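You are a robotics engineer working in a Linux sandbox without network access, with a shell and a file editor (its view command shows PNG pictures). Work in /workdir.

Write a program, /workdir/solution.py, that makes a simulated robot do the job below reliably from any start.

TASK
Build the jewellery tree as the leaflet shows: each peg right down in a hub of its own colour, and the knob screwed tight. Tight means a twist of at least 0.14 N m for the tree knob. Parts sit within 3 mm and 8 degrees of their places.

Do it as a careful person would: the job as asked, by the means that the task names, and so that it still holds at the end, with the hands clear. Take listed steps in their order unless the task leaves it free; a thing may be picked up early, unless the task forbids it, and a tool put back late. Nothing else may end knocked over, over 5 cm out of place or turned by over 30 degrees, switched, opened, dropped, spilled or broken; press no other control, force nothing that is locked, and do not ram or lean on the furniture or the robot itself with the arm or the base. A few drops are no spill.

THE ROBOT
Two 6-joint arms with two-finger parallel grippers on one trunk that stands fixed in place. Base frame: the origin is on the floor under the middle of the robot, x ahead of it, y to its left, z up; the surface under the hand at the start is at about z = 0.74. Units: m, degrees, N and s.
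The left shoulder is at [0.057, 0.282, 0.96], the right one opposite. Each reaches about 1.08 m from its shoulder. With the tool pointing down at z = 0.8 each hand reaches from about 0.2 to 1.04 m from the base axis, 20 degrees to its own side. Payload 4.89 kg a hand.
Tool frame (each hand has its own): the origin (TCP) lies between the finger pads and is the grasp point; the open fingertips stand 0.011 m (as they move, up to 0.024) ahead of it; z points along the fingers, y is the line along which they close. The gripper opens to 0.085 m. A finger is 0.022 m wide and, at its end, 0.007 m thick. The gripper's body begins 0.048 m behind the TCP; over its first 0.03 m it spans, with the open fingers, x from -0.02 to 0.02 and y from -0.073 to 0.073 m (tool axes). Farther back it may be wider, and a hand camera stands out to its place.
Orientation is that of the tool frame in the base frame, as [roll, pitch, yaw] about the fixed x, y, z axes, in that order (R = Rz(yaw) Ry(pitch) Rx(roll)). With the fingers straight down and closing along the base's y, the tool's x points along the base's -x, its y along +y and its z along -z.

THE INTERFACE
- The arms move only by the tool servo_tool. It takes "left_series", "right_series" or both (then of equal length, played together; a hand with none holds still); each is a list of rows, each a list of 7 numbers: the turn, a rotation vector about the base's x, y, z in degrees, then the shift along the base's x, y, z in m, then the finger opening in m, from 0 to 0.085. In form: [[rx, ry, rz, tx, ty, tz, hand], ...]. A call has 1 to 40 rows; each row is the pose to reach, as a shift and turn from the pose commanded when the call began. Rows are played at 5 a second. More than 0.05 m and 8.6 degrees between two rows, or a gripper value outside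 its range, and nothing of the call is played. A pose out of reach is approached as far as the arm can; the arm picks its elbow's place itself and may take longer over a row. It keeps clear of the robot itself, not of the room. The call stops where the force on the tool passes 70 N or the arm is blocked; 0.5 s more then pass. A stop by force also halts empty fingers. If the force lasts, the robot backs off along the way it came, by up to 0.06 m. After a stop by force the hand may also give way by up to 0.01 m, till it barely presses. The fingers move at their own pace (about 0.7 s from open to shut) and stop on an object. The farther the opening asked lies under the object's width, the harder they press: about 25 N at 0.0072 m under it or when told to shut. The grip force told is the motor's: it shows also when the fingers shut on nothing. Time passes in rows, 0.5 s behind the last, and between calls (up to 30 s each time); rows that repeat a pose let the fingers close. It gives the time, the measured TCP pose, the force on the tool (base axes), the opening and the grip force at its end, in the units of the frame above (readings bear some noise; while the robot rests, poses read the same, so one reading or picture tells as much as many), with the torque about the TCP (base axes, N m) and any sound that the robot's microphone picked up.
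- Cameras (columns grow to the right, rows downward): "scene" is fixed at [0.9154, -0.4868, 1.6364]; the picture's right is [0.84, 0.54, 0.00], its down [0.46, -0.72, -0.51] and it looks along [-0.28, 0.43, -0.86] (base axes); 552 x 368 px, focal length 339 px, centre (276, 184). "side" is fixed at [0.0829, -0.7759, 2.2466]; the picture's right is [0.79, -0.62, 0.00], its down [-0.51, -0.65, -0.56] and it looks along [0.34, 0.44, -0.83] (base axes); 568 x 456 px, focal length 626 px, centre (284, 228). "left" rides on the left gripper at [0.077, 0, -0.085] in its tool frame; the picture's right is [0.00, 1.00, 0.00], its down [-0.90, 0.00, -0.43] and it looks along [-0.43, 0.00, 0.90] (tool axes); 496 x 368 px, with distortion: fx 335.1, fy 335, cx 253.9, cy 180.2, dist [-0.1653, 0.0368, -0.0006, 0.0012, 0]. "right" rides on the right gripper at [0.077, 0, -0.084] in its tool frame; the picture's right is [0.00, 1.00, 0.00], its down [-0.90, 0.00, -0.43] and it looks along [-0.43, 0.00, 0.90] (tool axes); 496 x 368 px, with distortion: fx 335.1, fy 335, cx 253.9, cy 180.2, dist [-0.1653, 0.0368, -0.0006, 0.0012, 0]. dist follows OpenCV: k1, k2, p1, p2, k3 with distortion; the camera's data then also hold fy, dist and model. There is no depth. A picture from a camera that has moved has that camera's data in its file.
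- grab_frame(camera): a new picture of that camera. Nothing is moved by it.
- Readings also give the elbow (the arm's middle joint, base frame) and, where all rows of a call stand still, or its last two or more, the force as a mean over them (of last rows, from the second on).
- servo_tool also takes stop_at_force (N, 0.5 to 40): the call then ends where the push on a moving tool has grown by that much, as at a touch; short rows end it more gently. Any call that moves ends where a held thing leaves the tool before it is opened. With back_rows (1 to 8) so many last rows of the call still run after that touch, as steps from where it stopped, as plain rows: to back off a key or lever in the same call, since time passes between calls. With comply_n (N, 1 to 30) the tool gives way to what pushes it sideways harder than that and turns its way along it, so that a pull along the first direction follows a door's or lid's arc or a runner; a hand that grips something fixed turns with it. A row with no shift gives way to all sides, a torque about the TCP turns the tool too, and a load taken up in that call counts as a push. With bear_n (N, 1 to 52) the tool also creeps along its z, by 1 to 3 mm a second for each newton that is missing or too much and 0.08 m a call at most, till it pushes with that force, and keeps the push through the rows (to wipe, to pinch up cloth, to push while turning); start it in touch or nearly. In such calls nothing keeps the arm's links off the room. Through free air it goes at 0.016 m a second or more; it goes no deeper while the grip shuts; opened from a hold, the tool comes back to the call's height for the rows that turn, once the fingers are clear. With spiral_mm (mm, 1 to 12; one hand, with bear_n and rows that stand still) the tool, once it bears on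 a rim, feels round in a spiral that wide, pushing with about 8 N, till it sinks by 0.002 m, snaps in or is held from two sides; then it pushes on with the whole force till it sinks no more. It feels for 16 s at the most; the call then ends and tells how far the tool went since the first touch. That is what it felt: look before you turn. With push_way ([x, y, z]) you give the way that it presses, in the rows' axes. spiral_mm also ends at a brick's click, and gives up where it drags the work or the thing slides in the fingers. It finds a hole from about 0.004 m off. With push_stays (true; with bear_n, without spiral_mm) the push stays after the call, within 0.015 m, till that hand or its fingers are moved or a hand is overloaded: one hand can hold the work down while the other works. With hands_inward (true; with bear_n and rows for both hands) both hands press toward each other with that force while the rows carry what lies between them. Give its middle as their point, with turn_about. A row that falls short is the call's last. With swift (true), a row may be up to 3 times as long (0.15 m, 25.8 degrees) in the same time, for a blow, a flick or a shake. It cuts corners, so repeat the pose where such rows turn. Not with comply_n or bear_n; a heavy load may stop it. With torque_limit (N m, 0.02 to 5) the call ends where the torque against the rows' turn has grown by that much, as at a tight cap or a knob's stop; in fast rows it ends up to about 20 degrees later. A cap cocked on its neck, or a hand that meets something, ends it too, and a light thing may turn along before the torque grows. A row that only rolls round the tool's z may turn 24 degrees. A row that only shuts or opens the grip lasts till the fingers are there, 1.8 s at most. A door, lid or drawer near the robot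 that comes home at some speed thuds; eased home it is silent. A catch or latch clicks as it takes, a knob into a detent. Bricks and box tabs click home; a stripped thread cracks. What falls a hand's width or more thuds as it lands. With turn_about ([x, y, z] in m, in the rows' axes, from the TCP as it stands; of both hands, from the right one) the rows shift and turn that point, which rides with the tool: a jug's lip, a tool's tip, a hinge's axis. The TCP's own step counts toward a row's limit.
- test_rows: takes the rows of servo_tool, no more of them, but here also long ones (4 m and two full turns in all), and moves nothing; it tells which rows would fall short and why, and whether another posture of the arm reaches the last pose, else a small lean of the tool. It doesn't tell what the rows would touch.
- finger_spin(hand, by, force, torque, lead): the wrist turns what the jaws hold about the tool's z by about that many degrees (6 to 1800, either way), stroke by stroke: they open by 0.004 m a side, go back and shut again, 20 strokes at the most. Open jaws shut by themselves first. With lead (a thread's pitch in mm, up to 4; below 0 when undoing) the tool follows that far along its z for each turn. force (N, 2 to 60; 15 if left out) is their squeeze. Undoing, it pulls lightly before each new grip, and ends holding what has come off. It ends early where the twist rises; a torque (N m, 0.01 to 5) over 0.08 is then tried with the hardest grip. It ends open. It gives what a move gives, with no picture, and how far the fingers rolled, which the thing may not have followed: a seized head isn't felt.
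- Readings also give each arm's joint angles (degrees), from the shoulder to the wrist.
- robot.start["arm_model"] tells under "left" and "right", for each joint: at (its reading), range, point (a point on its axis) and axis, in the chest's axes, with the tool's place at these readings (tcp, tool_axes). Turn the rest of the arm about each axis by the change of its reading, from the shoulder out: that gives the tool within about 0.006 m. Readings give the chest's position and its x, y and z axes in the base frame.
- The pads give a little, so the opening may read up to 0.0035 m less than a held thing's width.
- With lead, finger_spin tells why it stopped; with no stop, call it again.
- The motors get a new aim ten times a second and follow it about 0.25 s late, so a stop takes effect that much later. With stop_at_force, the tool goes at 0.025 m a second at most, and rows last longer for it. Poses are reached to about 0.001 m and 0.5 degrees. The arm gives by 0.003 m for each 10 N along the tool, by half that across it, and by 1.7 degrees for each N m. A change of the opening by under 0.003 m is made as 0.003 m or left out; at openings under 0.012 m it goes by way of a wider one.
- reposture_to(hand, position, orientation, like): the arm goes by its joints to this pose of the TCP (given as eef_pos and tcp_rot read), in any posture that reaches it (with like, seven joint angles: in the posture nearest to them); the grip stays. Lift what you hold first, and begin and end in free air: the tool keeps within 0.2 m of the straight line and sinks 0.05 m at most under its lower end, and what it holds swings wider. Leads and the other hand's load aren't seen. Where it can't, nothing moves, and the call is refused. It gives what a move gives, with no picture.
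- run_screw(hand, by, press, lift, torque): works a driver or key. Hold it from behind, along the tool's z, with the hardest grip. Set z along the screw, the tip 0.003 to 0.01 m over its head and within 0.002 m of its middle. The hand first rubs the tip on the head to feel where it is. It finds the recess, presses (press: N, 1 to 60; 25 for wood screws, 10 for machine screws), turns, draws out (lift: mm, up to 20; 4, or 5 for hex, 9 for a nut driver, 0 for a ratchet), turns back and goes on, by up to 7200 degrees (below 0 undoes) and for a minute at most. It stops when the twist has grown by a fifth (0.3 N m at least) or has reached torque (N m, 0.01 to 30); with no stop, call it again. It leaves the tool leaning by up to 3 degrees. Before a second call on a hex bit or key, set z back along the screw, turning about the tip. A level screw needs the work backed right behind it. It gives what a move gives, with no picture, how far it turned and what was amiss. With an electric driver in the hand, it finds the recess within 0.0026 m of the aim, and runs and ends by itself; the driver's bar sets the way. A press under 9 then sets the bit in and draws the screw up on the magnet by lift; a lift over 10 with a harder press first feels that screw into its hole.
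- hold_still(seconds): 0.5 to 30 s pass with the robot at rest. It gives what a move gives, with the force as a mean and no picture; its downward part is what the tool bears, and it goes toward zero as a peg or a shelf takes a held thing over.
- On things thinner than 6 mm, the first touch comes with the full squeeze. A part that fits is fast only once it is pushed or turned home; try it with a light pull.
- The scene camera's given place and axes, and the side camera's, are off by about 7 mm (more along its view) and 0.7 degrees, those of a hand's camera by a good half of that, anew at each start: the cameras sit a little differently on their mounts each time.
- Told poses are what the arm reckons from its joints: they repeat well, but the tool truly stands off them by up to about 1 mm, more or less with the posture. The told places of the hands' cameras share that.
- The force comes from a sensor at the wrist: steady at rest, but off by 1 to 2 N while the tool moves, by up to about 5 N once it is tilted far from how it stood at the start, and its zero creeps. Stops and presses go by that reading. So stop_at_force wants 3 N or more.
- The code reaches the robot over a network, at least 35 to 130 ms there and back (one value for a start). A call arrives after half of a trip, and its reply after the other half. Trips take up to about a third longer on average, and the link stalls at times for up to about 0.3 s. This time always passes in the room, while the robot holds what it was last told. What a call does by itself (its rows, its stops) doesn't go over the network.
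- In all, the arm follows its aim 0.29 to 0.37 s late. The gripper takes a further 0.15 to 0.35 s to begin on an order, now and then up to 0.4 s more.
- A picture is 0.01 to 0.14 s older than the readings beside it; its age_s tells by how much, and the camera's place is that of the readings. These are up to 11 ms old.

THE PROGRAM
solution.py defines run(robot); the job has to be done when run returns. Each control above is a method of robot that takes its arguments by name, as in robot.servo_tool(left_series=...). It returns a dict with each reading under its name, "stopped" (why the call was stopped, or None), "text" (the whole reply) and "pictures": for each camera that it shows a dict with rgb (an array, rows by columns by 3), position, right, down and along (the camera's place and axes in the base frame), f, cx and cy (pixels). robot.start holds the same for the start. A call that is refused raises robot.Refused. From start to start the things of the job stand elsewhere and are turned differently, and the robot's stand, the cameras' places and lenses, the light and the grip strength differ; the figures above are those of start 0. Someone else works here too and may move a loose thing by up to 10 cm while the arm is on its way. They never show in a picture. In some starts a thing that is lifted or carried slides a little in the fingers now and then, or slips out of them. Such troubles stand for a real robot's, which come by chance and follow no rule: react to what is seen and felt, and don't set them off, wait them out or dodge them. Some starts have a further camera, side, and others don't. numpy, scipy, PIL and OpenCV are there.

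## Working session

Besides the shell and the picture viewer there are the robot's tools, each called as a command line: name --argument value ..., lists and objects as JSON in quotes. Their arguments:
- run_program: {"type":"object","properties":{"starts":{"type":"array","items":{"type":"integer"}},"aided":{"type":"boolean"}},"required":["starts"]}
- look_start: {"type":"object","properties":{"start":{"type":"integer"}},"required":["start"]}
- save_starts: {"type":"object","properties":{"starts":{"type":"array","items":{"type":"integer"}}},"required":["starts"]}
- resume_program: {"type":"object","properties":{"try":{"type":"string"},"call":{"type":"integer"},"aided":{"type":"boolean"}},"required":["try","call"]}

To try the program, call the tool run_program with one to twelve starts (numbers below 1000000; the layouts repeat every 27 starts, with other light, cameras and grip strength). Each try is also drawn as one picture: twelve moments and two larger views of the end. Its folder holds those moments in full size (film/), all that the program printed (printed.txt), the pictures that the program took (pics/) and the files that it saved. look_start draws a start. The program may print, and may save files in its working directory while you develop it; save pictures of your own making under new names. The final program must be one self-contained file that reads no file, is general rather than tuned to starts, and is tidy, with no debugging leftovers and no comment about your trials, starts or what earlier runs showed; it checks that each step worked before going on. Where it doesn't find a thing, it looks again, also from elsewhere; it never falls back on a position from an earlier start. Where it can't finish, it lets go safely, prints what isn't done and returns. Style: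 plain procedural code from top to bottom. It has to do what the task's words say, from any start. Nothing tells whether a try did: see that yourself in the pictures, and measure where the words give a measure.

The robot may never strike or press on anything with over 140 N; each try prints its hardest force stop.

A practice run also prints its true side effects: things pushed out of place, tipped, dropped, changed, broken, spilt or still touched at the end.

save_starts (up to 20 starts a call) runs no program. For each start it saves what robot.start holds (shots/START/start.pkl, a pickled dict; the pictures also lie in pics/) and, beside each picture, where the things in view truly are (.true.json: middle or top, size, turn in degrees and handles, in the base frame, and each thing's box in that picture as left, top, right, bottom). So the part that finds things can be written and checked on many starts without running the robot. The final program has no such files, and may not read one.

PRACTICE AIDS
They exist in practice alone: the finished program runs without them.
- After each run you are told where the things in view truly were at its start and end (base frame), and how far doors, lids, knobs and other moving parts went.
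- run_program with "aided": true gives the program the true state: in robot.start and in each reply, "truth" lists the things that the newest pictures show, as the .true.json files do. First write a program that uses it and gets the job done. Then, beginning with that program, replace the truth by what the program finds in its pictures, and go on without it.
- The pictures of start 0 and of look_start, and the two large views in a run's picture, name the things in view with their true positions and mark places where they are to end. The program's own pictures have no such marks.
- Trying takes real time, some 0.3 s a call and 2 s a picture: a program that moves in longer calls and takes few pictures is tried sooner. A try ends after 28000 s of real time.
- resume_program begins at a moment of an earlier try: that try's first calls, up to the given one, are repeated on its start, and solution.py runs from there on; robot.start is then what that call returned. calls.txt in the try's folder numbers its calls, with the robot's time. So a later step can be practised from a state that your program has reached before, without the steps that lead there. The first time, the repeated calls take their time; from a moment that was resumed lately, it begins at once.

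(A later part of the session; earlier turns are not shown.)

```bash
cd /workdir && cat src/p7*.py src/p8*.py
```

```text
# ---------------------------------------------------------------- looking

CAMERA, CAMERA_DIP = np.array([0.077, 0.0, -0.085]), 25.5       # in the tool frame
OVERVIEWS = ((0.58, -0.38, 0, -15), (0.76, -0.33, 0, -2), (0.74, -0.15, 0, 22), (0.8, -0.04, -70, -10), (0.58, -0.22, 80, -15))
OVERVIEW_SHIFTS = ((0, 0), (0.05, 0.07), (-0.06, -0.08))
KNOWN_PLACE = np.diag([0.003, 0.003, 0.0005, 0.2, 0.2, 4])
GOOD_FIT = 0.65


def viewpoint(target, R, away):
    """The tool pose with these axes whose camera has the target in the middle of its picture."""
    return frame(R, target - R @ (CAMERA + away * turn(Y, -CAMERA_DIP) @ Z))


def overviews(shift):
    """Pictures of the whole table from high above it."""
    views = []
    for hand, (x, y, yaw, pitch) in itertools.product(HANDS, OVERVIEWS):
        R = pointing(yaw, pitch)
        pose = mirrored(hand, frame(R, (*(np.add((x, y), shift) - (R @ CAMERA)[:2]), 1.085)))
        arms[hand]['opening'] = OPEN
        if clearance(hand, joints_for(hand, pose), OPEN)[0] > 0.005:
            travel(hand, pose)
            views.append(take_view(hand))
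    return views


def first_survey():
    """Calibrates the cameras and finds the leaflet, the racks and all parts."""
    views = []
    for shift in OVERVIEW_SHIFTS:
        things.clear()
        furniture[:] = [block((0.75, 0, 0.87), (0.35, 0.6, 0.145))]         # whatever may stand on the table
        views += overviews(shift)
        furniture.clear()
        calibrate(views)
        things.append(leaflet_guess(views))
        for kind in KIT:
            find(views, kind)
            if family(kind) == 'peg':
                place_rack(kind.split()[0])
        if not any(map(missing, KIT)):
            fit(views, [t for t in things if t['kind'] in KIT], ON_TABLE, (3, 2, 2), calibrate=True)
            the('foot')['place'] = 'tree'
            spread = np.concatenate([apply(t['pose'], shape_beads(t['kind'])[:, :3]) for t in things if t['kind'] != 'leaflet'])
            link['worktop'] = cv2.convexHull(np.float32(spread[:, :2]))
            return
    raise Trouble('not found: ' + ', '.join(filter(missing, KIT)))


def survey():
    """Finds the tree, what is on it and the loose parts anew."""
    views = []
    for shift in OVERVIEW_SHIFTS:
        views += overviews(shift)
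        if not find_foot(views):
            continue
        look_at_tree()
        for thing in [t for t in things if t['place'] == 'table' and t['kind'] in KIT]:
            fit(views, [thing], KNOWN_PLACE, (4, 2.5, 2))
            if rate(views, thing) < GOOD_FIT:
                forget(thing)
        if next_part() and family(next_part()) != 'peg' and missing(next_part()):
            find_on_rod(views, next_part())
        for kind in filter(missing, KIT):
            find(views, kind, anywhere=True)
        for colour in TIERS:
            place_rack(colour)
        note('survey', [(t['kind'], t['score'], middle(t), t['pose'][2, 2], 'propped' in t) for t in things if 'view' in t and t['view'] is not None and any(t['view'] is v for v in views)], list(filter(missing, KIT)), view=views)
        if not any(map(missing, KIT)):
            return


def find_on_rod(views, kind):
    """Takes note of a part that has slid down the rod to its place by itself."""
    part = dict(kind=kind, place='tree', pose=seat_for(kind, 0, 0, the('foot')['pose']))
    fit(views, [part], np.diag([0.001, 0.001, 0.001, 0.2, 0.2, 2]), (3, 2, 2))
    note('on rod', kind, agreement(views, part), evidence(views, part))
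    if agreement(views, part)[0] > GOOD_FIT:
        things.append(part)


def measure_tree(views, part):
    """Measures the foot or a hub from close by. Tells whether it shows near where it was."""
    before = part['pose']
    slack = np.diag([0.005, 0.005, 0.001, 0.1, 0.1, 0.2] if part['kind'] == 'foot' else [0.005, 0.005, 0.001, 0.5, 0.5, 4])
    fit(views, [part], slack, (14, 9, 6, 4, 2.5, 2))
    seen, centre, score = part['pose'], middle(part), evidence(views, part)[1]
    note('tree', part['kind'], (seen - before)[:3, 3] * 1000, turn_of(seen[:3, :3] @ before[:3, :3].T), score, view=views, show=[part])
    part['pose'] = before
    if score > GOOD_FIT:
        move_tree(part, frame(seen[:3, :3], centre))
        if part['kind'] != 'foot':
            part['pose'] = seen
    return score > GOOD_FIT


def find_foot(views):
    """Measures the foot where it was, or else wherever the views show it. Tells whether they do."""
    foot = the('foot')
    before = foot['pose']
    if measure_tree(views, foot):
        return True
    for guess in foot_guess(views):
        move_tree(foot, frame(before[:3, :3], guess['pose'][:3, 3]))
        if measure_tree(views, foot):
            return True
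    move_tree(foot, before)
    return False


def view_from_above(height, upright):
    """A picture straight down the rod, if it can be with this bearing along the picture's columns."""
    top, yaws = apply(the('foot')['pose'], (0, 0, ROD_TOP)), np.arange(-180, 180, 15)
    poses = np.array([viewpoint(top, pointing(upright + yaw, -CAMERA_DIP), height) for yaw in yaws])
    costs = {hand: strain(hand, poses[:, None], OPEN) + 0.3 * (hand != link['busy']) + 2 * np.sin(np.radians(yaws)) ** 2 for hand in HANDS}
    hand = min(HANDS, key=lambda h: costs[h].min())
    arms[hand]['opening'] = OPEN
    travel(hand, poses[costs[hand].argmin()])
    return take_view(hand)


def measure_square(view):
    """The rod's square end tells where its top is and how the tree is turned."""
    foot, trials = the('foot'), []
    for spin in (-30, 0, 30):
        square = dict(kind='square', pose=foot['pose'] @ frame(turn(Z, spin), ROD_SHOULDER * Z))
        for reaches in ((6, 4, 2), (2, 2, 2)):
            fit([view], [square], np.diag([0.002, 0.002, 0.001, 0.1, 0.1, 15]), reaches)
        trials.append((agreement([view], square)[0], square['pose']))
    score, seen = max(trials, key=lambda trial: trial[0])
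    spin = (bearing(seen[:3, 0]) - bearing(foot['pose'][:3, 0]) + 45) % 90 - 45
    note('square', score, seen[:2, 3], spin, bearing(seen[:3, 0]))
    if score > 0.8:
        move_tree(foot, frame(turn(Z, spin) @ foot['pose'][:3, :3], seen[:3, 3]))


def measure_socket(views, hub, slot):
    """The peg that the views show in a socket, with how far it stands proud; None where there is none."""
    colour = hub['kind'].split()[0]
    mouth, trials = hub['pose'] @ socket(colour, slot), []
    slack = np.zeros((6, 5))
    slack[:3, :3], slack[3:, 3:] = mouth[:3, :3] * (0.0006, 0.0006, 0.002), mouth[:3, :2]
    for proud in np.arange(0, SOCKET_DEPTH, 0.003):
        peg = dict(kind=colour + ' peg', place='tree', slot=slot, pose=mouth @ frame(p=(proud - SOCKET_DEPTH) * Z))
        fit(views, [peg], slack, (6, 4, 2.5, 2))
        trials.append({**peg, 'proud': (inverse(mouth) @ peg['pose'])[2, 3] + SOCKET_DEPTH})
    peg = max(trials, key=lambda t: evidence(views, t)[0])
    note('socket', colour, slot, peg['proud'] * 1000, agreement(views, peg), evidence(views, peg), turn_of((inverse(mouth) @ peg['pose'])[:3, :3]))
    return peg if agreement(views, peg)[0] > 0.5 else None


def top_hub():
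    return next((hub for colour in TIERS[::-1] for hub in fitted(colour + ' hub')), None)


def look_at_tree():
    """Measures the rod from above, and sees which sockets of the topmost hub have their pegs."""
    foot, hub = the('foot'), top_hub()
    colour = hub and hub['kind'].split()[0]
    height = 0.17 if colour == 'yellow' else 0.14
    for attempt in range(4):
        upright, before = bearing(foot['pose'][:3, 0]) + SOCKET_BEARING.get(colour, 0), foot['pose']
        view = view_from_above(height + 0.02 * attempt, upright)
        if find_foot([view]):
            measure_square(view)
            if norm((foot['pose'] - before)[:3, 3]) < 0.008:
                break
    else:
        raise Trouble('the foot is not to be seen')
    if hub and not fitted('knob'):
        views = [view, view_from_above(height, bearing(foot['pose'][:3, 0]) + SOCKET_BEARING[colour] + 90)]
        if not measure_tree(views, hub):
            raise Trouble(f'the {hub["kind"]} is not to be seen on the rod')
        forget(*fitted(colour + ' peg'))
        things.extend(filter(None, [measure_socket(views, hub, slot) for slot in range(4)]))
        note('tier', view=views, show=fitted(colour + ' peg'))


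def measure_held(views, hand):
    """Measures how the part really sits in the fingers, working in the tool's frame. Gives how far it has slid."""
    held = arms[hand]['held']
    views = [{**view, 'told': inverse(view['tool']) @ view['told'], 'tool': np.eye(4)} for view in views]
    held['pose'] = before = held['in hand']
    slack = np.c_[np.diag([0.002, 0.001, 0.002, 0.5, 3, 0.5]), np.r_[0, 0, 0, 2 * before[:3, 2]]]
    score = fit_well(views, held, slack)
    note('held', held['kind'], (held['pose'] - before)[:3, 3] * 1000, turn_of(held['pose'][:3, :3] @ before[:3, :3].T), score, view=views, show=[held])
    held['in hand'] = held['pose'] if score > GOOD_FIT else before
    held['pose'] = arms[hand]['pose'] @ held['in hand']
    if score <= GOOD_FIT:
        raise Trouble(f'the {held["kind"]} sits askew in the fingers')
    return norm((held['in hand'] - before)[:3, 3]) + 0.08 * norm((held['in hand'] - before)[:3, 2])


def still_there(view, thing):
    """Refits a loose thing, and with a peg the rack under it. Where it has gone, searches the picture for it."""
    before, centre = thing['pose'], middle(thing)
    score = fit_well([view], thing, KNOWN_PLACE)
    note('look', thing['kind'], (thing['pose'] - before)[:3, 3] * 1000, turn_of(thing['pose'][:3, :3] @ before[:3, :3].T), score, view=view, show=[thing])
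    if score < GOOD_FIT:
        forget(thing)
        find([view], thing['kind'])
        return False
    for rack in [t for t in things if family(t['kind']) == 'rack']:
        load = [t for t in things if t['place'] == 'table' and (np.abs(apply(inverse(rack['pose']), middle(t))[:2]) < (0.02, 0.08)).all()]
        if racked(thing) and any(t is thing for t in load):
            for rider in [t for t in load if t is not thing]:
                rider['pose'] = shifted(rider['pose'], (middle(thing) - centre) * (1, 1, 0))
    return norm(middle(thing) - centre) < 0.008


# ---------------------------------------------------------------- choosing grips and places

HOVER = 0.075
FOOT_LIFTS = (0.014, 0.055)

# A grip: the fingers' tilt from the part's axis, whether the camera is toward the part's upper end, how far the
# fingertips reach past the axis and their height along it (on a peg, from its middle), and a cost.
# A cost of None marks a grip that is only good for shifting the part to a handier place.
GRIPS = dict(
    foot=[(48, False, 0.008, 0.195, 0), (36, False, 0.008, 0.215, 0.3), (62, False, 0.008, 0.195, 0.3)],
    dish=[(45, False, 0.008, 0.017, 0), (36, False, 0.008, 0.0155, 0.3), (20, False, 0.004, 0.013, None), (0, False, 0, 0.01, None),
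          (30, True, 0.006, 0.015, None)],
    spacer=[(45, False, 0.008, 0.018, 0), (36, False, 0.008, 0.018, 0.3), (52, False, 0.007, 0.023, 0.4), (45, False, 0, 0.015, 0.8),
            (0, False, 0, 0.014, None), (20, False, 0.004, 0.016, None), (35, True, 0.007, 0.018, None), (90, False, 0.007, 0.02, None)],
    hub=[(45, False, 0.008, 0.022, 0), (36, False, 0.008, 0.02, 0.3), (52, False, 0.007, 0.023, 0.4),
         (0, False, 0, 0.014, None), (20, False, 0.004, 0.017, None), (35, True, 0.007, 0.02, None), (90, False, 0.01, 0.017, None),
         (135, False, 0.008, 0.017, None), (135, True, 0.008, 0.017, None), (180, False, 0, 0.024, None)],
    knob=[(0, False, 0, 0.004, 0), (25, False, 0.004, 0.008, None), (45, False, 0.003, 0.011, None), (40, True, 0.003, 0.011, None)],
    peg=[(48, True, 0.0006, -0.007, 0), (41, True, -0.0005, -0.005, 0.25), (57, True, 0.002, -0.0055, 0.2),
         (66, True, 0.002, -0.003, 0.5), (76, True, 0.0025, -0.002, 0.8), (90, True, 0.004, 0, 1.2),
         *[(tilt, flip, reach, along, None) for flip in (True, False)
           for tilt, reach, along in ((90, 0.007, 0), (90, 0.004, 0), (70, 0.004, -0.005), (115, 0.003, 0.006), (120, -0.0013, 0.006))]])


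def grip_pose(kind, grip, spin=None):
    """The tool's pose in the part's frame, with the fingers coming from the bearing spin."""
    tilt, flip, reach, height, _ = grip
    spin = spins(kind)[0] if spin is None else spin
    R = pointing(spin, tilt) @ turn(Z, 180 * flip)
    height += bounds(kind)[0][2] * (family(kind) == 'peg')
    return frame(R, reach * heading(spin) + height * Z - fingertip(WIDTH[family(kind)]) * R[:, 2])


def spins(kind, pose=np.eye(4)):
    """The bearings about a part's axis from which it may be taken."""
    if family(kind) in ('hub', 'foot'):
        return np.arange(0, 360, 90) + SOCKET_BEARING.get(kind.split()[0], 45) - 45
    if abs(pose[2, 2]) > 0.7:
        return np.arange(0, 360, 15)
    return bearing(-pose[2, :3]) + np.array([0, -5, 5, -10, 10, -17, 17, -30, 30])


def backed(tool, by):
    """A pose drawn back from a grip, partly along the fingers and partly upward."""
    return shifted(tool, by * unit(Z - tool[..., :3, 2]))


def strain(hand, ways, gap, load=None, skip=()):
    """A cost for each series of poses: high near other things and near the joints' limits, infinite beyond."""
    joints = joints_for(hand, ways).reshape(len(ways), -1, 6)
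    joints[~(np.ptp(joints, axis=1) < 120).all(1)] = np.nan
    room = clearance(hand, joints, gap, load, skip).reshape(len(ways), -1)
    margin = np.minimum(joints - JOINT_LOW, JOINT_HIGH - joints).min(1)
    cost = (0.004 / (room.clip(0) + 0.001)).mean(1) + ((1 - margin / 25).clip(0) ** 2).sum(1)
    return np.where(room.min(1) > 0.0008, cost, np.inf)


def best_take(hand, thing, grip):
    """The cheapest way to use a grip on a thing where it lies: cost, the thing's pose, the tool's pose in it."""
    kind, poses = thing['kind'], [thing['pose']]
    if kind == 'spacer':
        poses.append(thing['pose'] @ frame(turn(Y, 180), HEIGHT[kind] * Z))
    options = [(pose, grip_pose(kind, grip, spin)) for pose in poses for spin in spins(kind, pose)]
    tools = np.array([pose @ own for pose, own in options])
    ways = np.stack([backed(tools, by) for by in (0, 0.012, 0.035, HOVER)] + [shifted(tools, 0.04 * Z)], 1)
    cost = strain(hand, ways, LOOSE_GAP[family(kind)], skip=[thing] if kind == 'dish' else [])      # the dish is hollow
    cost += 0.6 * np.abs(tools[:, 2, 1]) + 0.1 * np.abs(tools[:, 1, 1] - 1)
    for failed in thing.get('failed grips', ()):
        cost += norm((tools - failed)[:, :3, :3], axis=(1, 2)) < 0.3
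    closed = np.flatnonzero(np.isfinite(cost))
    cost[closed[clearance(hand, joints_for(hand, tools[closed]), WIDTH[family(kind)], skip=[thing]) < 0.0008]] = np.inf
    return (cost.min(), *options[cost.argmin()])


def stack_top():
    return sum(HEIGHT.get(family(t['kind']), 0) for t in on_tree())


def seat_for(kind, slot, spin, anchor):
    """Where a part is to end. The anchor is the pose of its hub for a peg, else that of the foot."""
    if family(kind) == 'peg':
        return anchor @ socket(kind.split()[0], slot) @ frame(turn(Z, spin), -SOCKET_DEPTH * Z)
    return anchor @ frame(turn(Z, spin), stack_top() * Z)


def anchor_for(kind):
    return the(kind.split()[0] + ' hub' if family(kind) == 'peg' else 'foot')


def entrance(kind, seat):
    """The shift from a part's seat back to where it is just clear of the socket or the rod."""
    return (SOCKET_DEPTH + 0.003) * seat[:3, 2] if family(kind) == 'peg' else (TABLE + ROD_TOP + 0.004 - seat[2, 3]) * Z


def sighting_poses(kind, tool):
    """Poses beside the entrance from which the camera sees past the fingers."""
    ways = dict(peg=((-0.06, 0.04), (0.06, 0.062)), knob=((-0.06, 0.05), (0.06, 0.05)))
    return [shifted(tool, up * Z + aside * tool[:3, 1]) for aside, up in ways.get(family(kind), ((-0.03, 0.025), (0.03, 0.025)))]


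def best_seat(hand, kind, in_hand, avoid=()):
    """The cheapest way to bring a part that sits so in the hand to its place: cost, socket and spin."""
    anchor = anchor_for(kind)['pose']
    if family(kind) == 'peg':
        taken_slots = [t['slot'] for t in fitted(kind)]
        level = bearing(-inverse(in_hand)[:3, 2] * (-1, -1, 0))
        options = [(slot, roll - level) for slot in range(4) if slot not in taken_slots for roll in (0, -12, 12, -25, 25, -40, 40, -55, 55)]
    else:
        options = [(0, spin) for spin in range(0, 360, 90 if family(kind) == 'hub' else 15)]
    ways = []
    for slot, spin in options:
        seat = seat_for(kind, slot, spin, anchor)
        tool, way = seat @ inverse(in_hand), entrance(kind, seat)
        ways.append([*(shifted(tool, f * way) for f in (0, 0.2, 0.5, 1)), *sighting_poses(kind, shifted(tool, way)),
                     backed(tool, 0.03), backed(tool, HOVER)])
    ways = np.array(ways)
    cost = strain(hand, ways, LOOSE_GAP[family(kind)]) + 0.5 * np.abs(ways[:, 0, 2, 1])
    cost += [1.5 * sum(slot == s and abs((spin - a + 180) % 360 - 180) < 8 for s, a in avoid) for slot, spin in options]
    return (cost.min(), *options[cost.argmin()])


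def useful_grips(kind):
    """The hands and grips with which a part can be brought to its place, the cheapest first."""
    found = [(grip[4] + best_seat(hand, kind, inverse(grip_pose(kind, grip)))[0], hand, grip)
             for hand in HANDS for grip in GRIPS[family(kind)] if grip[4] is not None]
    return sorted([f for f in found if f[0] < np.inf], key=lambda f: f[0])


def best_fetch(candidates, useful):
    """The cheapest take of one of these things with one of the useful grips: hand, thing, its pose, the tool's in it."""
    best = (np.inf, None)
    for cost, hand, grip in useful:
        for thing in candidates if cost < best[0] else ():
            extra, pose, own = best_take(hand, thing, grip)
            best = min(best, (cost + extra, (hand, thing, pose, own)), key=lambda b: b[0])
    return best[1]


def room_at(spots, skip):
    """The distance from each spot on the table to the nearest thing that is not to be skipped."""
    others = [apply(t['pose'], shape_beads(t['kind'])[::3, :3]) for t in things if not any(t is s for s in skip)]
    return cKDTree(np.concatenate(others)[:, :2]).query(spots)[0]


def table_spots(margin):
    spots = GRID[::10, ::10].reshape(-1, 2)
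    return spots[inside_worktop(spots) > margin]


def farther_reach(spots):
    """The distance to each spot from the farther shoulder."""
    return np.hypot(spots[:, 0] - SHOULDER[0], np.abs(spots[:, 1]) - SHOULDER[1])


def resting_places(thing):
    """Poses in which a part could be put down: a peg in a free notch of a rack, anything on a free spot."""
    kind, places = thing['kind'], []
    if family(kind) == 'peg':
        pegs, length = [middle(t) for t in things if family(t['kind']) == 'peg'], PEG_LENGTH[kind.split()[0]]
        for yaw, rack, y in itertools.product((0, 180), [t for t in things if family(t['kind']) == 'rack'], RACK_NOTCHES):
            notch = rack['pose'] @ frame(turn(Z, yaw), (0, y, RACK_HEIGHT))
            fits = 0.44 * PEG_LENGTH[rack['kind'].split()[0]] + 0.035 < length
            if fits and min(norm(notch[:3, 3] - p) for p in pegs) > 0.025:
                places.append(notch @ frame(turn(Y, 90), -length / 2 * X))
    spots = table_spots(0.01)
    room = room_at(spots, [thing])
    worth = np.minimum(room, 0.1) - 0.1 * norm(spots - middle(thing)[:2], axis=1) - 0.3 * (farther_reach(spots) - 0.78).clip(0)
    worth[room < norm(bounds(kind)[1]) + 0.01] = -np.inf
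    ways = [T for T, _ in rests(kind) if T[2, 2] > -0.5][family(kind) == 'peg':]
    for _ in range(14):
        if worth.max() == -np.inf:
            break
        spot = spots[worth.argmax()]
        worth[norm(spots - spot, axis=1) < 0.07] = -np.inf
        for T in ways:
            yaws = (0, 45) if T[2, 2] > 0.9 else (0, -45, 45, -90, 90, 180)
            centred = shifted(T, -apply(T, bounds(kind)[0]) * (1, 1, 0))
            places += [frame(turn(Z, yaw), (*spot, 0)) @ centred for yaw in yaws]
    return sorted(places, key=lambda T: T[2, 2] < 0.9)


def best_shift(thing, handy):
    """How to take a thing and where to put it so that it lies handy: the take, and the new pose."""
    takes = [(*best_take(hand, thing, grip), hand, grip) for hand in HANDS for grip in GRIPS[family(thing['kind'])]]
    takes = sorted([t for t in takes if t[0] < np.inf], key=lambda t: t[0])
    here = thing['pose']
    try:
        for thing['pose'] in resting_places(thing) if takes else ():
            if handy(thing):
                for _, pose, own, hand, grip in takes:
                    cost, there, own_there = best_take(hand, thing, grip)
                    if cost < np.inf:
                        return (hand, thing, pose, own), there @ own_there @ inverse(own)
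    finally:
        thing['pose'] = here
    return None


def building_sites(reach):
    """Poses for the foot within this reach of both shoulders and with room around it; none where it stands well."""
    foot = the('foot')
    spots = np.r_[[foot['pose'][:2, 3]], table_spots(0.04)]
    room = room_at(spots, on_tree())
    worth = np.minimum(room, 0.12) - (farther_reach(spots) - reach).clip(0) - 0.03 * norm(spots - spots[0], axis=1)
    worth[0] += 0.035
    worth[1:][room[1:] < FOOT_RADIUS + 0.012] = -np.inf
    return [frame(foot['pose'][:3, :3], (*spots[k], TABLE)) for k in np.argsort(-worth)[:8] if worth[k] > worth[0]]


def best_foot_move(reach):
    """The hand, its pose in the foot's frame, the site and the lift for moving the foot; None where it can stay."""
    here = the('foot')['pose']
    for site in building_sites(reach):
        options = []
        for hand, grip, spin, swing, lift in itertools.product(HANDS, GRIPS['foot'], spins('foot'), (0, -20, 20), FOOT_LIFTS):
            own, there = grip_pose('foot', grip, spin), site @ frame(turn(Z, swing))
            ends = np.array([[backed(T @ own, by) for T in (here, there) for by in (0, HOVER)]])
            carry = shifted(np.r_[[here @ own], between(here @ own, there @ own, 11)], lift * Z)
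            cost = strain(hand, ends, LOOSE_GAP['foot'], skip=on_tree())[0]
            if cost < np.inf:
                cost += strain(hand, carry[None], WIDTH['foot'], {'kind': 'foot', 'in hand': inverse(own)}, on_tree())[0]
            options.append((cost + grip[4] + 0.01 * abs(swing) + 8 * lift, hand, own, there, lift))
        cost, *move = min(options, key=lambda option: option[0])
        if cost < np.inf:
            return move
    return None


def stays_handy(thing):
    """Whether a hand could still take a loose part when all pegs are in."""
    height = HEIGHT['foot'] + HEIGHT['dish'] - HEIGHT['hub']
    for colour in TIERS:
        height += HEIGHT['hub'] + HEIGHT['spacer']
        centre, half = bounds(colour + ' peg')
        for slot in range(4):
            pose = seat_for(colour + ' peg', slot, 0, shifted(the('foot')['pose'], height * Z))
            furniture.append(block(apply(pose, centre), half + 0.005, pose[:3, :3]))
    free = best_fetch([thing], [(0, hand, grip) for hand in HANDS for grip in GRIPS[family(thing['kind'])] if grip[4] is not None])
    furniture.clear()
    return bool(free)


def best_prod(peg):
    """The hand and the pose in which its shut fingertips touch the ball of a peg, steeper than the peg's axis."""
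    inward, options = -peg['pose'][:3, 2], []
    centre = apply(peg['pose'], shape(peg['kind'])[1]['a'])
    for hand, pitch, swing, flip in itertools.product(HANDS, (38, 28, 18), (0, -20, 20), (0, 180)):
        R = pointing(bearing(inward) + swing, pitch) @ turn(Z, flip)
        touch = frame(R, centre - (BALL_RADIUS + fingertip(0)) * R[:, 2])
        way = np.array([[shifted(touch, by * inward) for by in (-0.03, 0, peg['proud'] + 0.004)]])
        options.append((strain(hand, way, 0.0, skip=[peg])[0] + 0.02 * (38 - pitch + abs(swing)), hand, touch))
    cost, hand, touch = min(options, key=lambda option: option[0])
    if cost == np.inf:
        raise Trouble(f'a {peg["kind"]} stands proud where no hand reaches it')
    return hand, touch
```

```bash
cd /workdir && cat src/p9*.py; cat dev/note.py
```

```text
# ---------------------------------------------------------------- handling parts

SIDE_STIFFNESS = 5000.0                                 # N/m, of the arm
THREAD_STOPS = (0.01, 0.015, 0.02, 0.03, 0.08, 0.16)    # under the rod's top
PROUD = 0.0018                                          # a peg that stands out farther is not right down
TIGHT = (0.2, 0.17)                                     # N m: the twist asked for, and the least that will do


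def rest_force(hand):
    play(hand, [arms[hand]['pose']] * 3)
    return arms[hand]['force']


def let_go(hand, place, pose):
    """Opens the fingers on a part that now rests so, and draws the hand back."""
    part, arms[hand]['held'] = arms[hand]['held'], None
    part.update(place=place, pose=pose)
    set_fingers(hand, LOOSE_GAP[family(part['kind'])])
    glide(hand, backed(arms[hand]['pose'], HOVER), 0.012)


def grasp(hand, thing, own):
    """Closes in on a thing from just behind it and grips it. Tells whether it is held."""
    arm, sort, tool = arms[hand], family(thing['kind']), thing['pose'] @ own
    glide(hand, backed(tool, 0.03), 0.015)
    blocked = glide(hand, tool, 0.005, stop_at_force=4 if sort == 'foot' else 6)
    if not blocked:
        settle_at(hand, tool, 0.0008)
        off = inverse(arm['pose']) @ tool
        set_fingers(hand, 0.0)
    note('grip', thing['kind'], hand, blocked, arm['gap'], arm['force'], link['squeeze'][hand], own[:3, 3] * 1000, own[:3, 2], save=True)
    if blocked or abs(arm['gap'] - WIDTH[sort]) > 0.004:
        print(f'No good grip on the {thing["kind"]}; looking again.')
        thing.setdefault('failed grips', []).append(tool)
        set_fingers(hand, LOOSE_GAP[sort])
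        glide(hand, backed(tool, HOVER))
        return False
    slip = nudge(np.r_[off[:3, 3] * (1, 0, 1), turn_of(off[:3, :3]) * Y])
    thing.update({'place': 'tree' if sort == 'foot' else hand, 'taken at': tool, 'in hand': slip @ inverse(own)})
    arm['held'] = thing
    return True


def pick(hand, thing, pose, own):
    """Takes a thing off the table, unless a last look shows that it has been moved. Tells whether it is held."""
    thing['pose'] = pose
    arms[hand]['opening'] = LOOSE_GAP[family(thing['kind'])]
    travel(hand, backed(pose @ own, HOVER))
    unseen = missing(thing['kind'])
    if still_there(take_view(hand), thing) and grasp(hand, thing, own):
        glide(hand, shifted(thing['taken at'], 0.04 * Z), 0.008)
        return True
    if missing(thing['kind']) > unseen:
        print(f'The {thing["kind"]} is not where it was; looking for it.')
        survey()
    return False


def put_down(hand, tool):
    """Lowers the held part from above this pose of the tool until it rests, and lets go."""
    arm, part = arms[hand], arms[hand]['held']
    foot = part['kind'] == 'foot'
    if not glide(hand, shifted(tool, 0.008 * Z), 0.004, rest=1, stop_at_force=8 if foot else 5):
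        glide(hand, shifted(tool, (-0.005 if foot else -0.002) * Z), 0.001, stop_at_force=8 if foot else 4)
    note('put', part['kind'], (arm['pose'] - tool)[:3, 3] * 1000, arm['force'])
    let_go(hand, *(('tree', part['pose']) if foot else ('table', tool @ part['in hand'])))


def put_back(hand):
    """Returns the held part to where it was taken. Without a way there, sets it down where it is."""
    part = arms[hand]['held']
    tool, b = part['taken at'], shape_beads(part['kind'])
    rows = None if part['kind'] == 'foot' else find_path(hand, shifted(tool, 0.04 * Z))
    if rows:
        play(hand, rows)
    else:
        lowest = (apply(arms[hand]['pose'] @ part['in hand'], b[:, :3])[:, 2] - b[:, 3]).min()
        tool = shifted(arms[hand]['pose'], (TABLE - lowest) * Z)
    put_down(hand, tool)


def shift(take, place):
    hand, thing = take[:2]
    if pick(*take):
        tool = place @ inverse(thing['in hand'])
        travel(hand, shifted(tool, 0.04 * Z))
        put_down(hand, tool)


def fetch(kind):
    """Takes a part so that it can be brought to its place, shifting it first if need be. Gives the hand."""
    for _ in range(8):
        useful = useful_grips(kind)
        take = best_fetch(loose(kind), useful)
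        if take and pick(*take):
            return take[0]
        if not take:
            move = next(filter(None, (best_shift(t, lambda t: best_fetch([t], useful)) for t in loose(kind))), None)
            if not move:
                break
            shift(*move)
    raise Trouble(f'no {kind} can be taken' if loose(kind) else f'no {kind} is in sight')


def move_foot(hand, own, site, lift):
    """Carries the foot upright by its rod, unless a last look shows that it has been moved."""
    foot = the('foot')
    before = foot['pose']
    arms[hand]['opening'] = LOOSE_GAP['foot']
    travel(hand, backed(before @ own, HOVER))
    if measure_tree([take_view(hand)], foot) and norm((foot['pose'] - before)[:3, 3]) < 0.008:
        move_tree(foot, before)
        if grasp(hand, foot, own):
            glide(hand, shifted(before @ own, lift * Z), 0.005, rest=1)
            glide(hand, shifted(site @ own, lift * Z), 0.008, rest=2, stop_at_force=10)
            put_down(hand, shifted(arms[hand]['pose'], -lift * Z))


def line_up(hand, avoid):
    """Measures the held part and its seat from two sides and brings it to the entrance. Gives socket, spin and seat."""
    part = arms[hand]['held']
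    kind, anchor = part['kind'], anchor_for(part['kind'])

    def entry():
        seat = seat_for(kind, slot, spin, anchor['pose'])
        return shifted(seat @ inverse(part['in hand']), entrance(kind, seat)), seat

    for _ in range(3):
        cost, slot, spin = best_seat(hand, kind, part['in hand'], avoid)
        if cost == np.inf:
            raise Trouble(f'the {kind} cannot reach its place as it is held')
        views = []
        for pose in sorted(sighting_poses(kind, entry()[0]), key=lambda T: norm((T - arms[hand]['pose'])[:3, 3])):
            travel(hand, pose)
            views.append(take_view(hand))
        slid = measure_held(views, hand)
        if not measure_tree(views, the('yellow hub') if kind == 'knob' else anchor):
            find_foot(views)
            raise Trouble('the tree is not where it was')
        if slid < 0.008:
            break
    tool, seat = entry()
    travel(hand, shifted(tool, 0.012 * seat[:3, 2]))
    settle_at(hand, tool, 0.0004)
    note('entry', kind, hand, slot, spin, cost, slid * 1000)
    return slot, spin, seat


def thread(hand, seat):
    """Lowers the held part down the rod, giving way to its push from the side. Tells whether it came to rest on the stack."""
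    arm, part = arms[hand], arms[hand]['held']
    zero = rest_force(hand)
    tool, drop = seat @ inverse(part['in hand']), TABLE + ROD_TOP - seat[2, 3]
    for depth in [d for d in THREAD_STOPS if d < drop - 0.009] + [drop - 0.006]:
        stuck = glide(hand, shifted(tool, (drop - depth) * Z), 0.005, rest=2, stop_at_force=10)
        note('thread', depth, stuck, (arm['pose'] - tool)[:3, 3] * 1000, arm['force'] - zero)
        if stuck:
            return False
        tool[:2, 3] = arm['pose'][:2, 3] + (arm['force'] - zero)[:2] / SIDE_STIFFNESS
    landed = glide(hand, shifted(tool, -0.007 * Z), 0.001, stop_at_force=5)
    note('landed', landed, (arm['pose'] - tool)[:3, 3] * 1000, arm['force'] - zero)
    if landed:
        let_go(hand, 'tree', seat)
    return landed


def relieve(hand, zero):
    """Gives way until the tool bears next to nothing."""
    for _ in range(6):
        push = arms[hand]['force'] - zero
        if norm(push) < 1.5:
            return
        play(hand, [shifted(arms[hand]['pose'], push / 3500)] * 3)


def shove(hand, by, way, origin, zero):
    """A short step along a way. Gives how far past the origin the tool then is, and how hard it pushes."""
    play(hand, [shifted(arms[hand]['pose'], by * way)] * 3)
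    note('', (arms[hand]['pose'] - origin)[:3, 3] @ way * 1000, (zero - arms[hand]['force']) @ way, norm(np.cross(zero - arms[hand]['force'], way)), same=True)
    return (arms[hand]['pose'] - origin)[:3, 3] @ way, (zero - arms[hand]['force']) @ way


def press(hand, seat):
    """Pushes the held peg down its socket until it is felt to bottom. Tells whether it went in."""
    zero, inward = rest_force(hand), -seat[:3, 2]
    mouth = shifted(seat @ inverse(arms[hand]['held']['in hand']), -SOCKET_DEPTH * inward)
    step = functools.partial(shove, hand, way=inward, origin=mouth, zero=zero)
    depth, push = step(0.004)
    while depth < 0.0045 and push < 7.5:
        depth, push = step(0.0015)
    if depth < 0.003:                                   # it bears on the rim
        return False
    while depth < 0.012 and push < 22:
        depth, push = step(min(0.004, 0.014 - depth))
    friction = push
    if friction < 1.5:                                  # it has passed the socket by
        return False
    while push < 24 and depth < SOCKET_DEPTH + 0.005 and (depth < SOCKET_DEPTH - 0.001 or push < friction + 5):
        depth, push = step(0.002)
    bottomed = depth > SOCKET_DEPTH - 0.003 and push > friction + 3
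    relieve(hand, zero)
    if not bottomed:
        if step(-0.002)[1] > -1.5:                      # it doesn't resist a light pull
            return False
        step(0.003)
        relieve(hand, zero)
    note('pressed', bottomed, friction, depth * 1000, push)
    let_go(hand, 'tree', seat)
    return True


def push_home(peg):
    """Pushes a peg that stands proud down its socket, with the shut fingertips on its ball."""
    hand, touch = best_prod(peg)
    inward = -peg['pose'][:3, 2]
    arms[hand]['opening'] = 0.0
    travel(hand, shifted(touch, -0.03 * inward))
    glide(hand, shifted(touch, -0.004 * inward), 0.004, rest=1, stop_at_force=4)
    zero, depth, push = rest_force(hand), -0.004, 0.0
    while depth < peg['proud'] + 0.004 and push < 18:
        depth, push = shove(hand, 0.002, inward, touch, zero)
    note('pushed home', peg['kind'], peg['slot'], peg['proud'] * 1000, depth * 1000, push)
    glide(hand, shifted(touch, -0.03 * inward), 0.003)


def spin_knob(hand, degrees, **torque):
    """Turns the knob stroke by stroke. Gives how far the fingers rolled, and why they stopped."""
    reply = link['robot'].finger_spin(hand=hand, by=degrees, force=15, lead=math.copysign(1000 * THREAD_PITCH, degrees), **torque)
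    take_readings(reply)
    note('spin', arms[hand]['pose'][:3, 3] * 1000, arms[hand]['force'], arms[hand]['gap'], {k: v for k, v in reply.items() if not k.startswith(('left', 'right', 'chest', 'truth', 'text', 'pictures'))})
    return abs(reply.get('fingers rolled', 0)), reply['stopped'] or ''


def screw(hand, seat):
    """Sets the held knob on the stud and turns it tight. Tells whether it is."""
    arm, knob = arms[hand], arms[hand]['held']
    tool = seat @ inverse(knob['in hand'])
    touched = glide(hand, shifted(tool, 0.004 * Z), 0.001, stop_at_force=4)
    note('knob touch', touched, (arm['pose'] - tool)[:3, 3] * 1000, arm['force'], arm['joints'])
    if not touched:
        return False
    needed, rolled, why = 360 * (arm['pose'] - tool)[2, 3] / THREAD_PITCH, 0, ''
    while 'rose to the torque' not in why and rolled < needed + 2500:
        more, why = spin_knob(hand, 1800, torque=TIGHT[0] if rolled < needed + 500 else TIGHT[1])
        rolled += max(more, 400 * ('rose to the torque' not in why))
    if 'rose to the torque' in why and rolled > 0.5 * needed:
        let_go(hand, 'tree', seat)
        return True
    for _ in range(5):
        spin_knob(hand, -1800)
        if abs(arm['gap'] - WIDTH['knob']) < 0.004:
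            break
    set_fingers(hand, 0.0)
    return False


def mount(hand):
    """Brings the held part to its place. Where it catches, backs out and measures again."""
    part, tried = arms[hand]['held'], []
    bring_home = dict(peg=press, knob=screw).get(family(part['kind']), thread)
    for _ in range(3):
        part['slot'], spin, seat = line_up(hand, tried)
        clear = shifted(arms[hand]['pose'], 0.012 * seat[:3, 2])
        try:
            if bring_home(hand, seat):
                return
        finally:
            if part['place'] != 'tree':
                glide(hand, clear, 0.005)
        print(f'The {part["kind"]} caught; lining it up again.')
        note('CAUGHT', part['kind'], save=True)
        tried.append((part['slot'], spin))
    raise Trouble(f'the {part["kind"]} does not go into its place')


# ---------------------------------------------------------------- the job

LONG_REACH, EASY_REACH = 0.97, 0.78         # enough for threading, and for working all round the tree


def site_foot(reach):
    """Moves the foot within this reach of both shoulders, unless it stands well."""
    for _ in range(3):
        move = best_foot_move(reach)
        if not move:
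            return
        move_foot(*move)
        look_at_tree()


def clear_site():
    """Shifts the parts that the pegs would put out of reach."""
    rod = the('foot')['pose'][:2, 3]
    for thing in [t for t in things if t['place'] == 'table' and family(t['kind']) in ('spacer', 'hub', 'knob')]:
        if any(thing is t for t in things) and norm(middle(thing)[:2] - rod) < 0.2 and not stays_handy(thing):
            move = best_shift(thing, stays_handy)
            if move:
                shift(*move)


def add(kind, count):
    """Puts parts of a kind on the tree until it has so many."""
    while len(fitted(kind)) < count:
        note('step', kind, link['time'], save=True)
        mount(fetch(kind))


def check_tier(colour):
    """Sees that the hub has its four pegs, each right down."""
    add(colour + ' peg', 4)
    for _ in range(3):
        look_at_tree()
        pegs = fitted(colour + ' peg')
        if len(pegs) < 4:
            raise Trouble(f'the {colour} hub has only {len(pegs)} pegs')
        if all(peg['proud'] < PROUD for peg in pegs):
            return
        for peg in pegs:
            if peg['proud'] >= PROUD:
                print(f'A {colour} peg stands {1000 * peg["proud"]:.0f} mm proud; pushing it home.')
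                push_home(peg)
    raise Trouble(f'a {colour} peg is not right down')


def check_knob():
    """Sees from two sides that the knob sits down on the topmost hub."""
    add('knob', 1)
    hand, knob = link['busy'], the('knob')
    views = []
    for pose in sighting_poses('knob', knob['pose'] @ inverse(knob['in hand'])):
        travel(hand, shifted(pose, 0.016 * Z))
        views.append(take_view(hand))
    measure_tree(views, top_hub())
    score = fit_well(views, knob, np.diag([0.001, 0.001, 0.003, 0.5, 0.5, 0.1]))
    gap = (knob['pose'] - top_hub()['pose'])[2, 3] - HEIGHT['hub']
    note('knob', gap * 1000, score, view=views, show=[knob, top_hub()])


def empty_hands():
    for hand in HANDS:
        if arms[hand]['held']:
            put_back(hand)


def persist(step, *args):
    """Does a step. After each mishap, empties the hands, finds everything anew and tries again."""
    for attempt in range(5):
        try:
            if attempt:
                empty_hands()
                survey()
            return step(*args)
        except (Trouble, link['robot'].Refused) as trouble:
            print(f'Mishap: {trouble}.')
    raise Trouble('too many mishaps in one step')


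def build():
    first_survey()
    note('things', save=True)
    persist(look_at_tree)
    persist(site_foot, LONG_REACH)
    persist(add, 'dish', 1)
    for tier, colour in enumerate(TIERS):
        persist(add, 'spacer', tier + 1)
        persist(add, colour + ' hub', 1)
        if tier == 0:
            persist(site_foot, EASY_REACH)
            persist(clear_site)
        for count in range(4):
            persist(add, colour + ' peg', count + 1)
        persist(check_tier, colour)
    persist(check_knob)


def park(hand):
    try:
        if arms[hand]['held']:
            put_back(hand)
        arms[hand]['opening'] = OPEN
        travel(hand, PARKED[hand])
    except (Trouble, link['robot'].Refused) as trouble:
        print(f'The {hand} arm is not parked: {trouble}.')


def run(robot):
    link.update(robot=robot, busy='left')
    for hand in HANDS:
        arms[hand] = {'hand': hand, 'held': None, 'opening': OPEN, 'mount error': np.zeros(6)}
    take_readings(robot.start)
    try:
        for hand in HANDS:
            glide(hand, shifted(arms[hand]['pose'], (1.11 - arms[hand]['pose'][2, 3]) * Z), 0.03)
        build()
        print('The tree is built.')
    except (Trouble, robot.Refused) as trouble:
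        left = [kind for k, kind in enumerate(STEPS) if len(fitted(kind)) <= STEPS[:k].count(kind)]
        print(f'Stopped: {trouble}. Not done: {", ".join(left) or "the last check"}.')
    park(link['busy'])
    note('end', link['time'], link['calls'], save=True)


import pickle as _pk
np.set_printoptions(precision=2,suppress=True,linewidth=250)
_N=[0]
def _fmt(a):
    if isinstance(a,(float,np.floating)): return '%.4g'%a
    if isinstance(a,(list,tuple)): return '('+' '.join(_fmt(x) for x in a)+')'
    if isinstance(a,np.ndarray): return '['+' '.join(_fmt(round(float(x),2 if np.abs(a).max()>1.3 else 4)) for x in a.ravel())+']'
    return str(a)
def _bare(t): return {k:v for k,v in t.items() if k!='view'}
def note(*a,view=None,show=(),save=False,same=False):
    tag=''
    if same:
        open('log.txt','a').write('%.1f:%.1f/%.0f '%a[1:]); return
    if view is not None or save:
        _N[0]+=1; tag='#%03d'%_N[0]
        views=[] if view is None else view if isinstance(view,list) else [view]
        state=dict(things=[_bare(t) for t in things],show=[i for s in show for i,t in enumerate(things) if t is s],link={k:v for k,v in link.items() if k!='robot'},
                   arms={h:{k:(v if k!='held' else None) for k,v in arms[h].items()} for h in HANDS},
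                   views=[{k:v for k,v in w.items() if k not in('rgb','planes')} for w in views])
        _pk.dump(state,open('n%03d.pkl'%_N[0],'wb'))
    with open('log.txt','a') as f: f.write(' '.join(_fmt(x) for x in a)+' '+tag+'\n')
_mv=make_view
def make_view(hand,picture):
    v=_mv(hand,picture); v['png']=cv2.imencode('.png',np.asarray(picture['rgb'],np.uint8))[1]; return v
_tr=take_readings
def take_readings(reply):
    _tr(reply); link['calls']=link.get('calls',0)+1; link['time']=reply.get('time_s'); link['squeeze']={h:reply[h+'_grasp_force'] for h in HANDS}
_ti=Trouble.__init__
def _init(self,m): _ti(self,m); note('TROUBLE',m,link.get('time'),save=True)
Trouble.__init__=_init
```

```bash
cd /workdir && ls dev runs | tail -60 | tr '\n' ' '; echo; grep -h "^thread" runs/026_start*/log.txt | awk '$2==0.015||$2==0.02' | head -50; grep -h "^square" runs/026_start*/log.txt | awk '{printf "%s ", $2}'
```

```text
 runs: 002_start1 004_start0 005_start0 006_start0 007_start0 008_start0 009_start0 010_start0 011_start0 012_start0 013_start0 014_start0 015_start0 016_start0 017_start0 018_start0 019_start1 019_start2 019_start3 020_start0 020_start11 020_start12 020_start13 020_start16 020_start19 020_start22 020_start24 020_start4 020_start5 020_start6 020_start8 021_start1 021_start2 021_start3 021_start7 021_start9 022_start2 023_start2 024_start1 024_start16 024_start4 024_start7 024_start8 025_start10 025_start14 025_start15 025_start17 025_start18 025_start20 025_start21 025_start23 025_start25 025_start26 026_start32 026_start34 026_start40 026_start50 026_start51 
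thread 0.015 False [0.44 0.4 231.9] [-0.05 0.68 0.72] 
thread 0.02 False [0.61 0.16 225.7] [0.28 0.79 0.38] 
thread 0.015 False [-0.14 0.18 207.4] [0.68 0.31 -0.87] 
thread 0.02 False [-0.04 0.14 202.4] [0.46 0.02 0.22] 
thread 0.015 False [-0.68 -0.62 172.3] [-0.18 -0.68 0.62] 
thread 0.02 False [0.04 -0.56 171.3] [-1.6 -2.23 8.12] 
thread 0.015 False [-0.01 -0.35 171.8] [0.61 -0.38 0.36] 
thread 0.02 False [0.18 -0.22 170.8] [1.61 -0.46 7.59] 
thread 0.015 False [0.1 0.49 171.6] [0.49 -0.6 -0.2] 
thread 0.02 False [-0.4 0.02 171.1] [0.89 -0.42 7.84] 
thread 0.015 False [-0.35 -0.18 171.8] [0.14 -0.19 1.72] 
thread 0.02 False [-0.13 0.14 165.6] [-2.15 -0.57 0.65] 
thread 0.015 False [0.07 0.2 137.7] [0.29 1.1 -0.25] 
thread 0.02 False [-0.26 0.28 132.6] [0.51 0.3 0.21] 
thread 0.015 False [-0.02 0.15 101.8] [-0.41 -1.14 0.88] 
thread 0.02 False [-0.32 -0.67 96.57] [0.88 -2.41 0.19] 
thread 0.015 False [-0.03 -0.01 67.79] [0.19 0.12 -0.03] 
thread 0.02 False [-0.14 -0.22 63.09] [0.02 -0.06 -0.16] 
thread 0.015 False [0.31 0.04 31.5] [0.17 -0.16 0.29] 
thread 0.02 False [0.07 0.43 26.4] [0.34 -0.02 0.97] 
thread 0.015 False [0.32 0.22 231.6] [-0.02 -0.15 0.16] 
thread 0.02 False [0.4 -0.17 226.7] [2.49 -0.17 1.05] 
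thread 0.015 False [0.06 0.07 207.5] [0.39 0.06 -0.01] 
thread 0.02 False [-0.18 -0.11 202.1] [0.2 -0.04 0] 
thread 0.015 False [0.02 -0.02 171.8] [-0.22 0.15 -0.27] 
thread 0.02 False [-0.16 -0.43 165.5] [-0.59 1.53 0.49] 
thread 0.015 False [0.03 -0.08 136.8] [-0.2 0.4 -0.07] 
thread 0.02 False [-0.16 -0.08 132.5] [-0.11 0.71 0.01] 
thread 0.015 False [-0.18 0.04 101.5] [-0.19 -0.05 0.42] 
thread 0.02 False [-0.26 -0.19 100.5] [-2.87 -0.7 7.45] 
thread 0.015 False [-0.95 0.61 104.9] [-2.84 0.49 6.22] 
thread 0.02 True [0.07 0.1 103.6] [-0.4 0.28 1.29] 
thread 0.015 False [-0.26 0.29 101.8] [-0.06 0.56 0.43] 
thread 0.02 True [-0.39 0.59 101.1] [-0.94 0.82 11.32] 
thread 0.015 False [0.33 -0.3 101.5] [-0.08 -0.5 0.7] 
thread 0.02 False [0.02 -0.3 96.94] [0.67 -2.61 1.09] 
thread 0.015 False [-0.09 0.44 100.9] [0.42 -0.23 0.46] 
thread 0.02 False [-0.08 -0.15 96.67] [0.33 -0.32 0.45] 
thread 0.015 False [0.28 -0.06 231] [-0.11 -0.41 1.04] 
thread 0.02 False [-0.18 -0.02 230.8] [2.08 -3.12 7.05] 
thread 0.015 False [0.08 0.12 207.7] [-0.73 0.07 -0.06] 
thread 0.02 False [-0.15 0.09 202.1] [-0.64 0.25 0.18] 
thread 0.015 False [0.38 -0.15 171.4] [0.46 -0.34 0.62] 
thread 0.02 False [0.61 -0.03 165.8] [2.56 -0.7 -0.48] 
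thread 0.015 False [0.29 -0.26 137.2] [0.21 0.22 0.34] 
thread 0.02 False [-0.14 0.26 132.8] [0.4 -0.4 0.33] 
thread 0.015 False [0.31 -0.21 101.5] [0.2 -0.04 0.46] 
thread 0.02 False [0.16 0.31 96.66] [2 1.19 0.67] 
thread 0.015 False [0.15 0.01 67.31] [0.74 -0.27 0.47] 
thread 0.02 False [-0.15 -0.65 62.81] [0.55 -0.81 -0.58] 
0.9993 0.9135 0.9273 0.9307 0.9712 0.9674 0.9991 0 0.9999 0.9929 0.9662 0.9329 0.8393 0.7177 0.9564 0.998 0 0 0.9998 0.965 0.9751 0.9976 0 1 0.9659 0.9798 0.9972 0 0.997 0.9518 0.9794 0.9718 0.986 0.991 0.9913 0 
```

```bash
cd /workdir && cat dev/dry.py dev/dryall.sh; cat $(ls dev/e*.py | tail -1)
```

```text
exec(open('dev/load.py').read())
np.set_printoptions(precision=3,suppress=True,linewidth=200)
def note(*a,**k): pass
stat={}; out=[]
def play(hand,poses,opening=None,**limits):
    arm=arms[hand]; poses=list(poses)
    if opening is not None: arm['opening']=opening; arm['gap']=opening if opening else stat['w']
    q=joints_for(hand,poses)
    if np.isnan(q).any():
        import traceback; out.append('UNREACHABLE(%s)'%','.join(f.name for f in traceback.extract_stack()[-4:-1])); q=np.r_[[arm['joints']],q[~np.isnan(q[:,0])]]
    arm['pose'],arm['joints'],arm['force']=poses[-1],q[-1],np.zeros(3); stat['rows']=stat.get('rows',0)+len(poses)
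    carry_along(hand)
    return False
def take_view(h): return None
def still_there(v,t): return True
def measure_held(*a): return 0
def measure_tree(*a): return True
def find_foot(*a): return True
def measure_square(*a): pass
def measure_socket(views,hub,slot):
    c=hub['kind'].split()[0]; return (c+' peg',slot) in stat and dict(kind=c+' peg',place='tree',slot=slot,proud=0,pose=seat_for(c+' peg',slot,0,hub['pose']))
def first_survey(): pass
def fit_well(*a): return 1
def persist(step,*a): return step(*a)
def thread(hand,seat):
    k=arms[hand]['held']['kind']; stat[k,arms[hand]['held']['slot']]=1; glide(hand,seat@inverse(arms[hand]['held']['in hand'])); let_go(hand,'tree',seat)
    out.append((k[0]+'%d'%stat['g'] if 'peg' in k else k.split()[-1][:2])+hand[0].upper()+('%.1f'%stat['c'] if stat['c']>0.6 else '')); return True
press=screw=thread
_sh=shift
def shift(take,p): out.append('S'+take[1]['kind'].split()[-1][0]); _sh(take,p)
_gr=grasp
def grasp(h,t,own): stat['g']=round(math.degrees(math.acos(np.clip(-own[2,2],-1,1)))); stat['w']=WIDTH[family(t['kind'])]; return _gr(h,t,own)
_mf=move_foot
def move_foot(*a): out.append('F%.0f'%(1000*a[-1])); _mf(*a)
_bs=best_seat
def best_seat(*a,**k):
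    r=_bs(*a,**k); stat['c']=r[0]; return r
def load(s):
    reset(); link.update(busy='left',time=0,squeeze=dict(left=0,right=0)); stat.clear(); out.clear()
    things[:]=pickle.load(open(f'tmp/things/{s}.pkl','rb'))[0]
    the('foot')['place']='tree'
    spread = np.concatenate([apply(t['pose'], shape_beads(t['kind'])[:, :3]) for t in things if t['kind'] != 'leaflet'])
    link['worktop'] = cv2.convexHull(np.float32(spread[:, :2]))
for s in ([int(a) for a in sys.argv[1:]] or range(27)):
    load(s); t0=time.time(); p0=the('foot')['pose'][:2,3]
    try: build(); park(link['busy'])
    except Trouble as e: out.append('TROUBLE '+str(e))
    print(s,p0,the('foot')['pose'][:2,3],'%.0fs'%(time.time()-t0),stat['rows'],' '.join(out),flush=True)
cd /workdir
(OMP_NUM_THREADS=1 timeout 570 python dev/dry.py $(seq 0 2 26) > tmp/dry_a.txt 2>&1 &  OMP_NUM_THREADS=1 timeout 570 python dev/dry.py $(seq 1 2 26) > tmp/dry_b.txt 2>&1; wait); cat tmp/dry_a.txt tmp/dry_b.txt | sort -n
def run(robot):
    init(robot)
    h='right'; N=('foot',)
    rod=np.array([0.7114,0.0173,1.008]); seat=0.893
    for name,xy,w,w2,gap,zc,H in (('pink',(0.8537,-0.3352),49.5,47.4,0.04,0.014,0.034),('sp',(0.597,-0.155),0,10,0.021,0.010,0.036),('yel',(0.7273,-0.4342),13.1,2.4,0.04,0.014,0.034)):
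        for attempt in range(3):
            c=np.array([0.011,0,0.0215 if gap>0.03 else 0.0235])
            R=down(w,45); g=np.array([*xy,0.741+zc])-R@c
            move(h,[*g[:2],1.06],R,g=gap+0.02); move(h,g+0.02*Zu); move(h,g,step=0.007,hold=1)
            move(h,g=0.0,hold=4); rep(name+' grip')
            R=down(w2,45); g2=rod+zc*Zu-R@c
            ok=not move(h,g+0.29*Zu)['stopped'] and not move(h,g2+0.025*Zu,R)['stopped']
            if ok: break
            rep('lost',names=('pink tree hub',))
            move(h,[0.7,-0.3,1.1],down(0),g=0.085)
            t=snap(h,'x')['truth']; t=t['things'] if isinstance(t,dict) else t
            t=[x for x in t if x['name']=='pink tree hub'][0]; print(t)
            xy=(t['centre'][0]-0.0003,t['centre'][1]+0.0008); w=(t['yaw']+45)%90
        g=g2
        move(h,g+0.004*Zu,hold=2)
        F0=np.array(S['r']['right_mean force']); off=np.zeros(3)
        for d in (0.012,0.015,0.017,0.019,0.022,0.03,0.06,0.1,0.14,0.18,0.22):
            if d>1.008-seat-0.004: break
            move(h,g+off-d*Zu,step=0.006,hold=3); F=np.array(S['r']['right_mean force'])-F0
            off[:2]+=F[:2]/5000
            if F[2]>18: print('stuck',d,F); return
        move(h,g+off-(1.008-seat-0.004)*Zu,step=0.008,hold=1)
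        move(h,g+off-(1.008-seat+0.004)*Zu,step=0.001,hold=1,stop_at_force=6); seat=S['r']['right_eef_pos'][2]-(g[2]-1.008); print('seat',seat,off); seat+=H
        move(h,g=gap+0.02,hold=3)
        move(h,S[h]['p']-0.06*hd(w2)+0.02*Zu,hold=1); snap(h,name+'2')
        move(h,[*S[h]['p'][:2],1.07]); rep('done',names=N)
```

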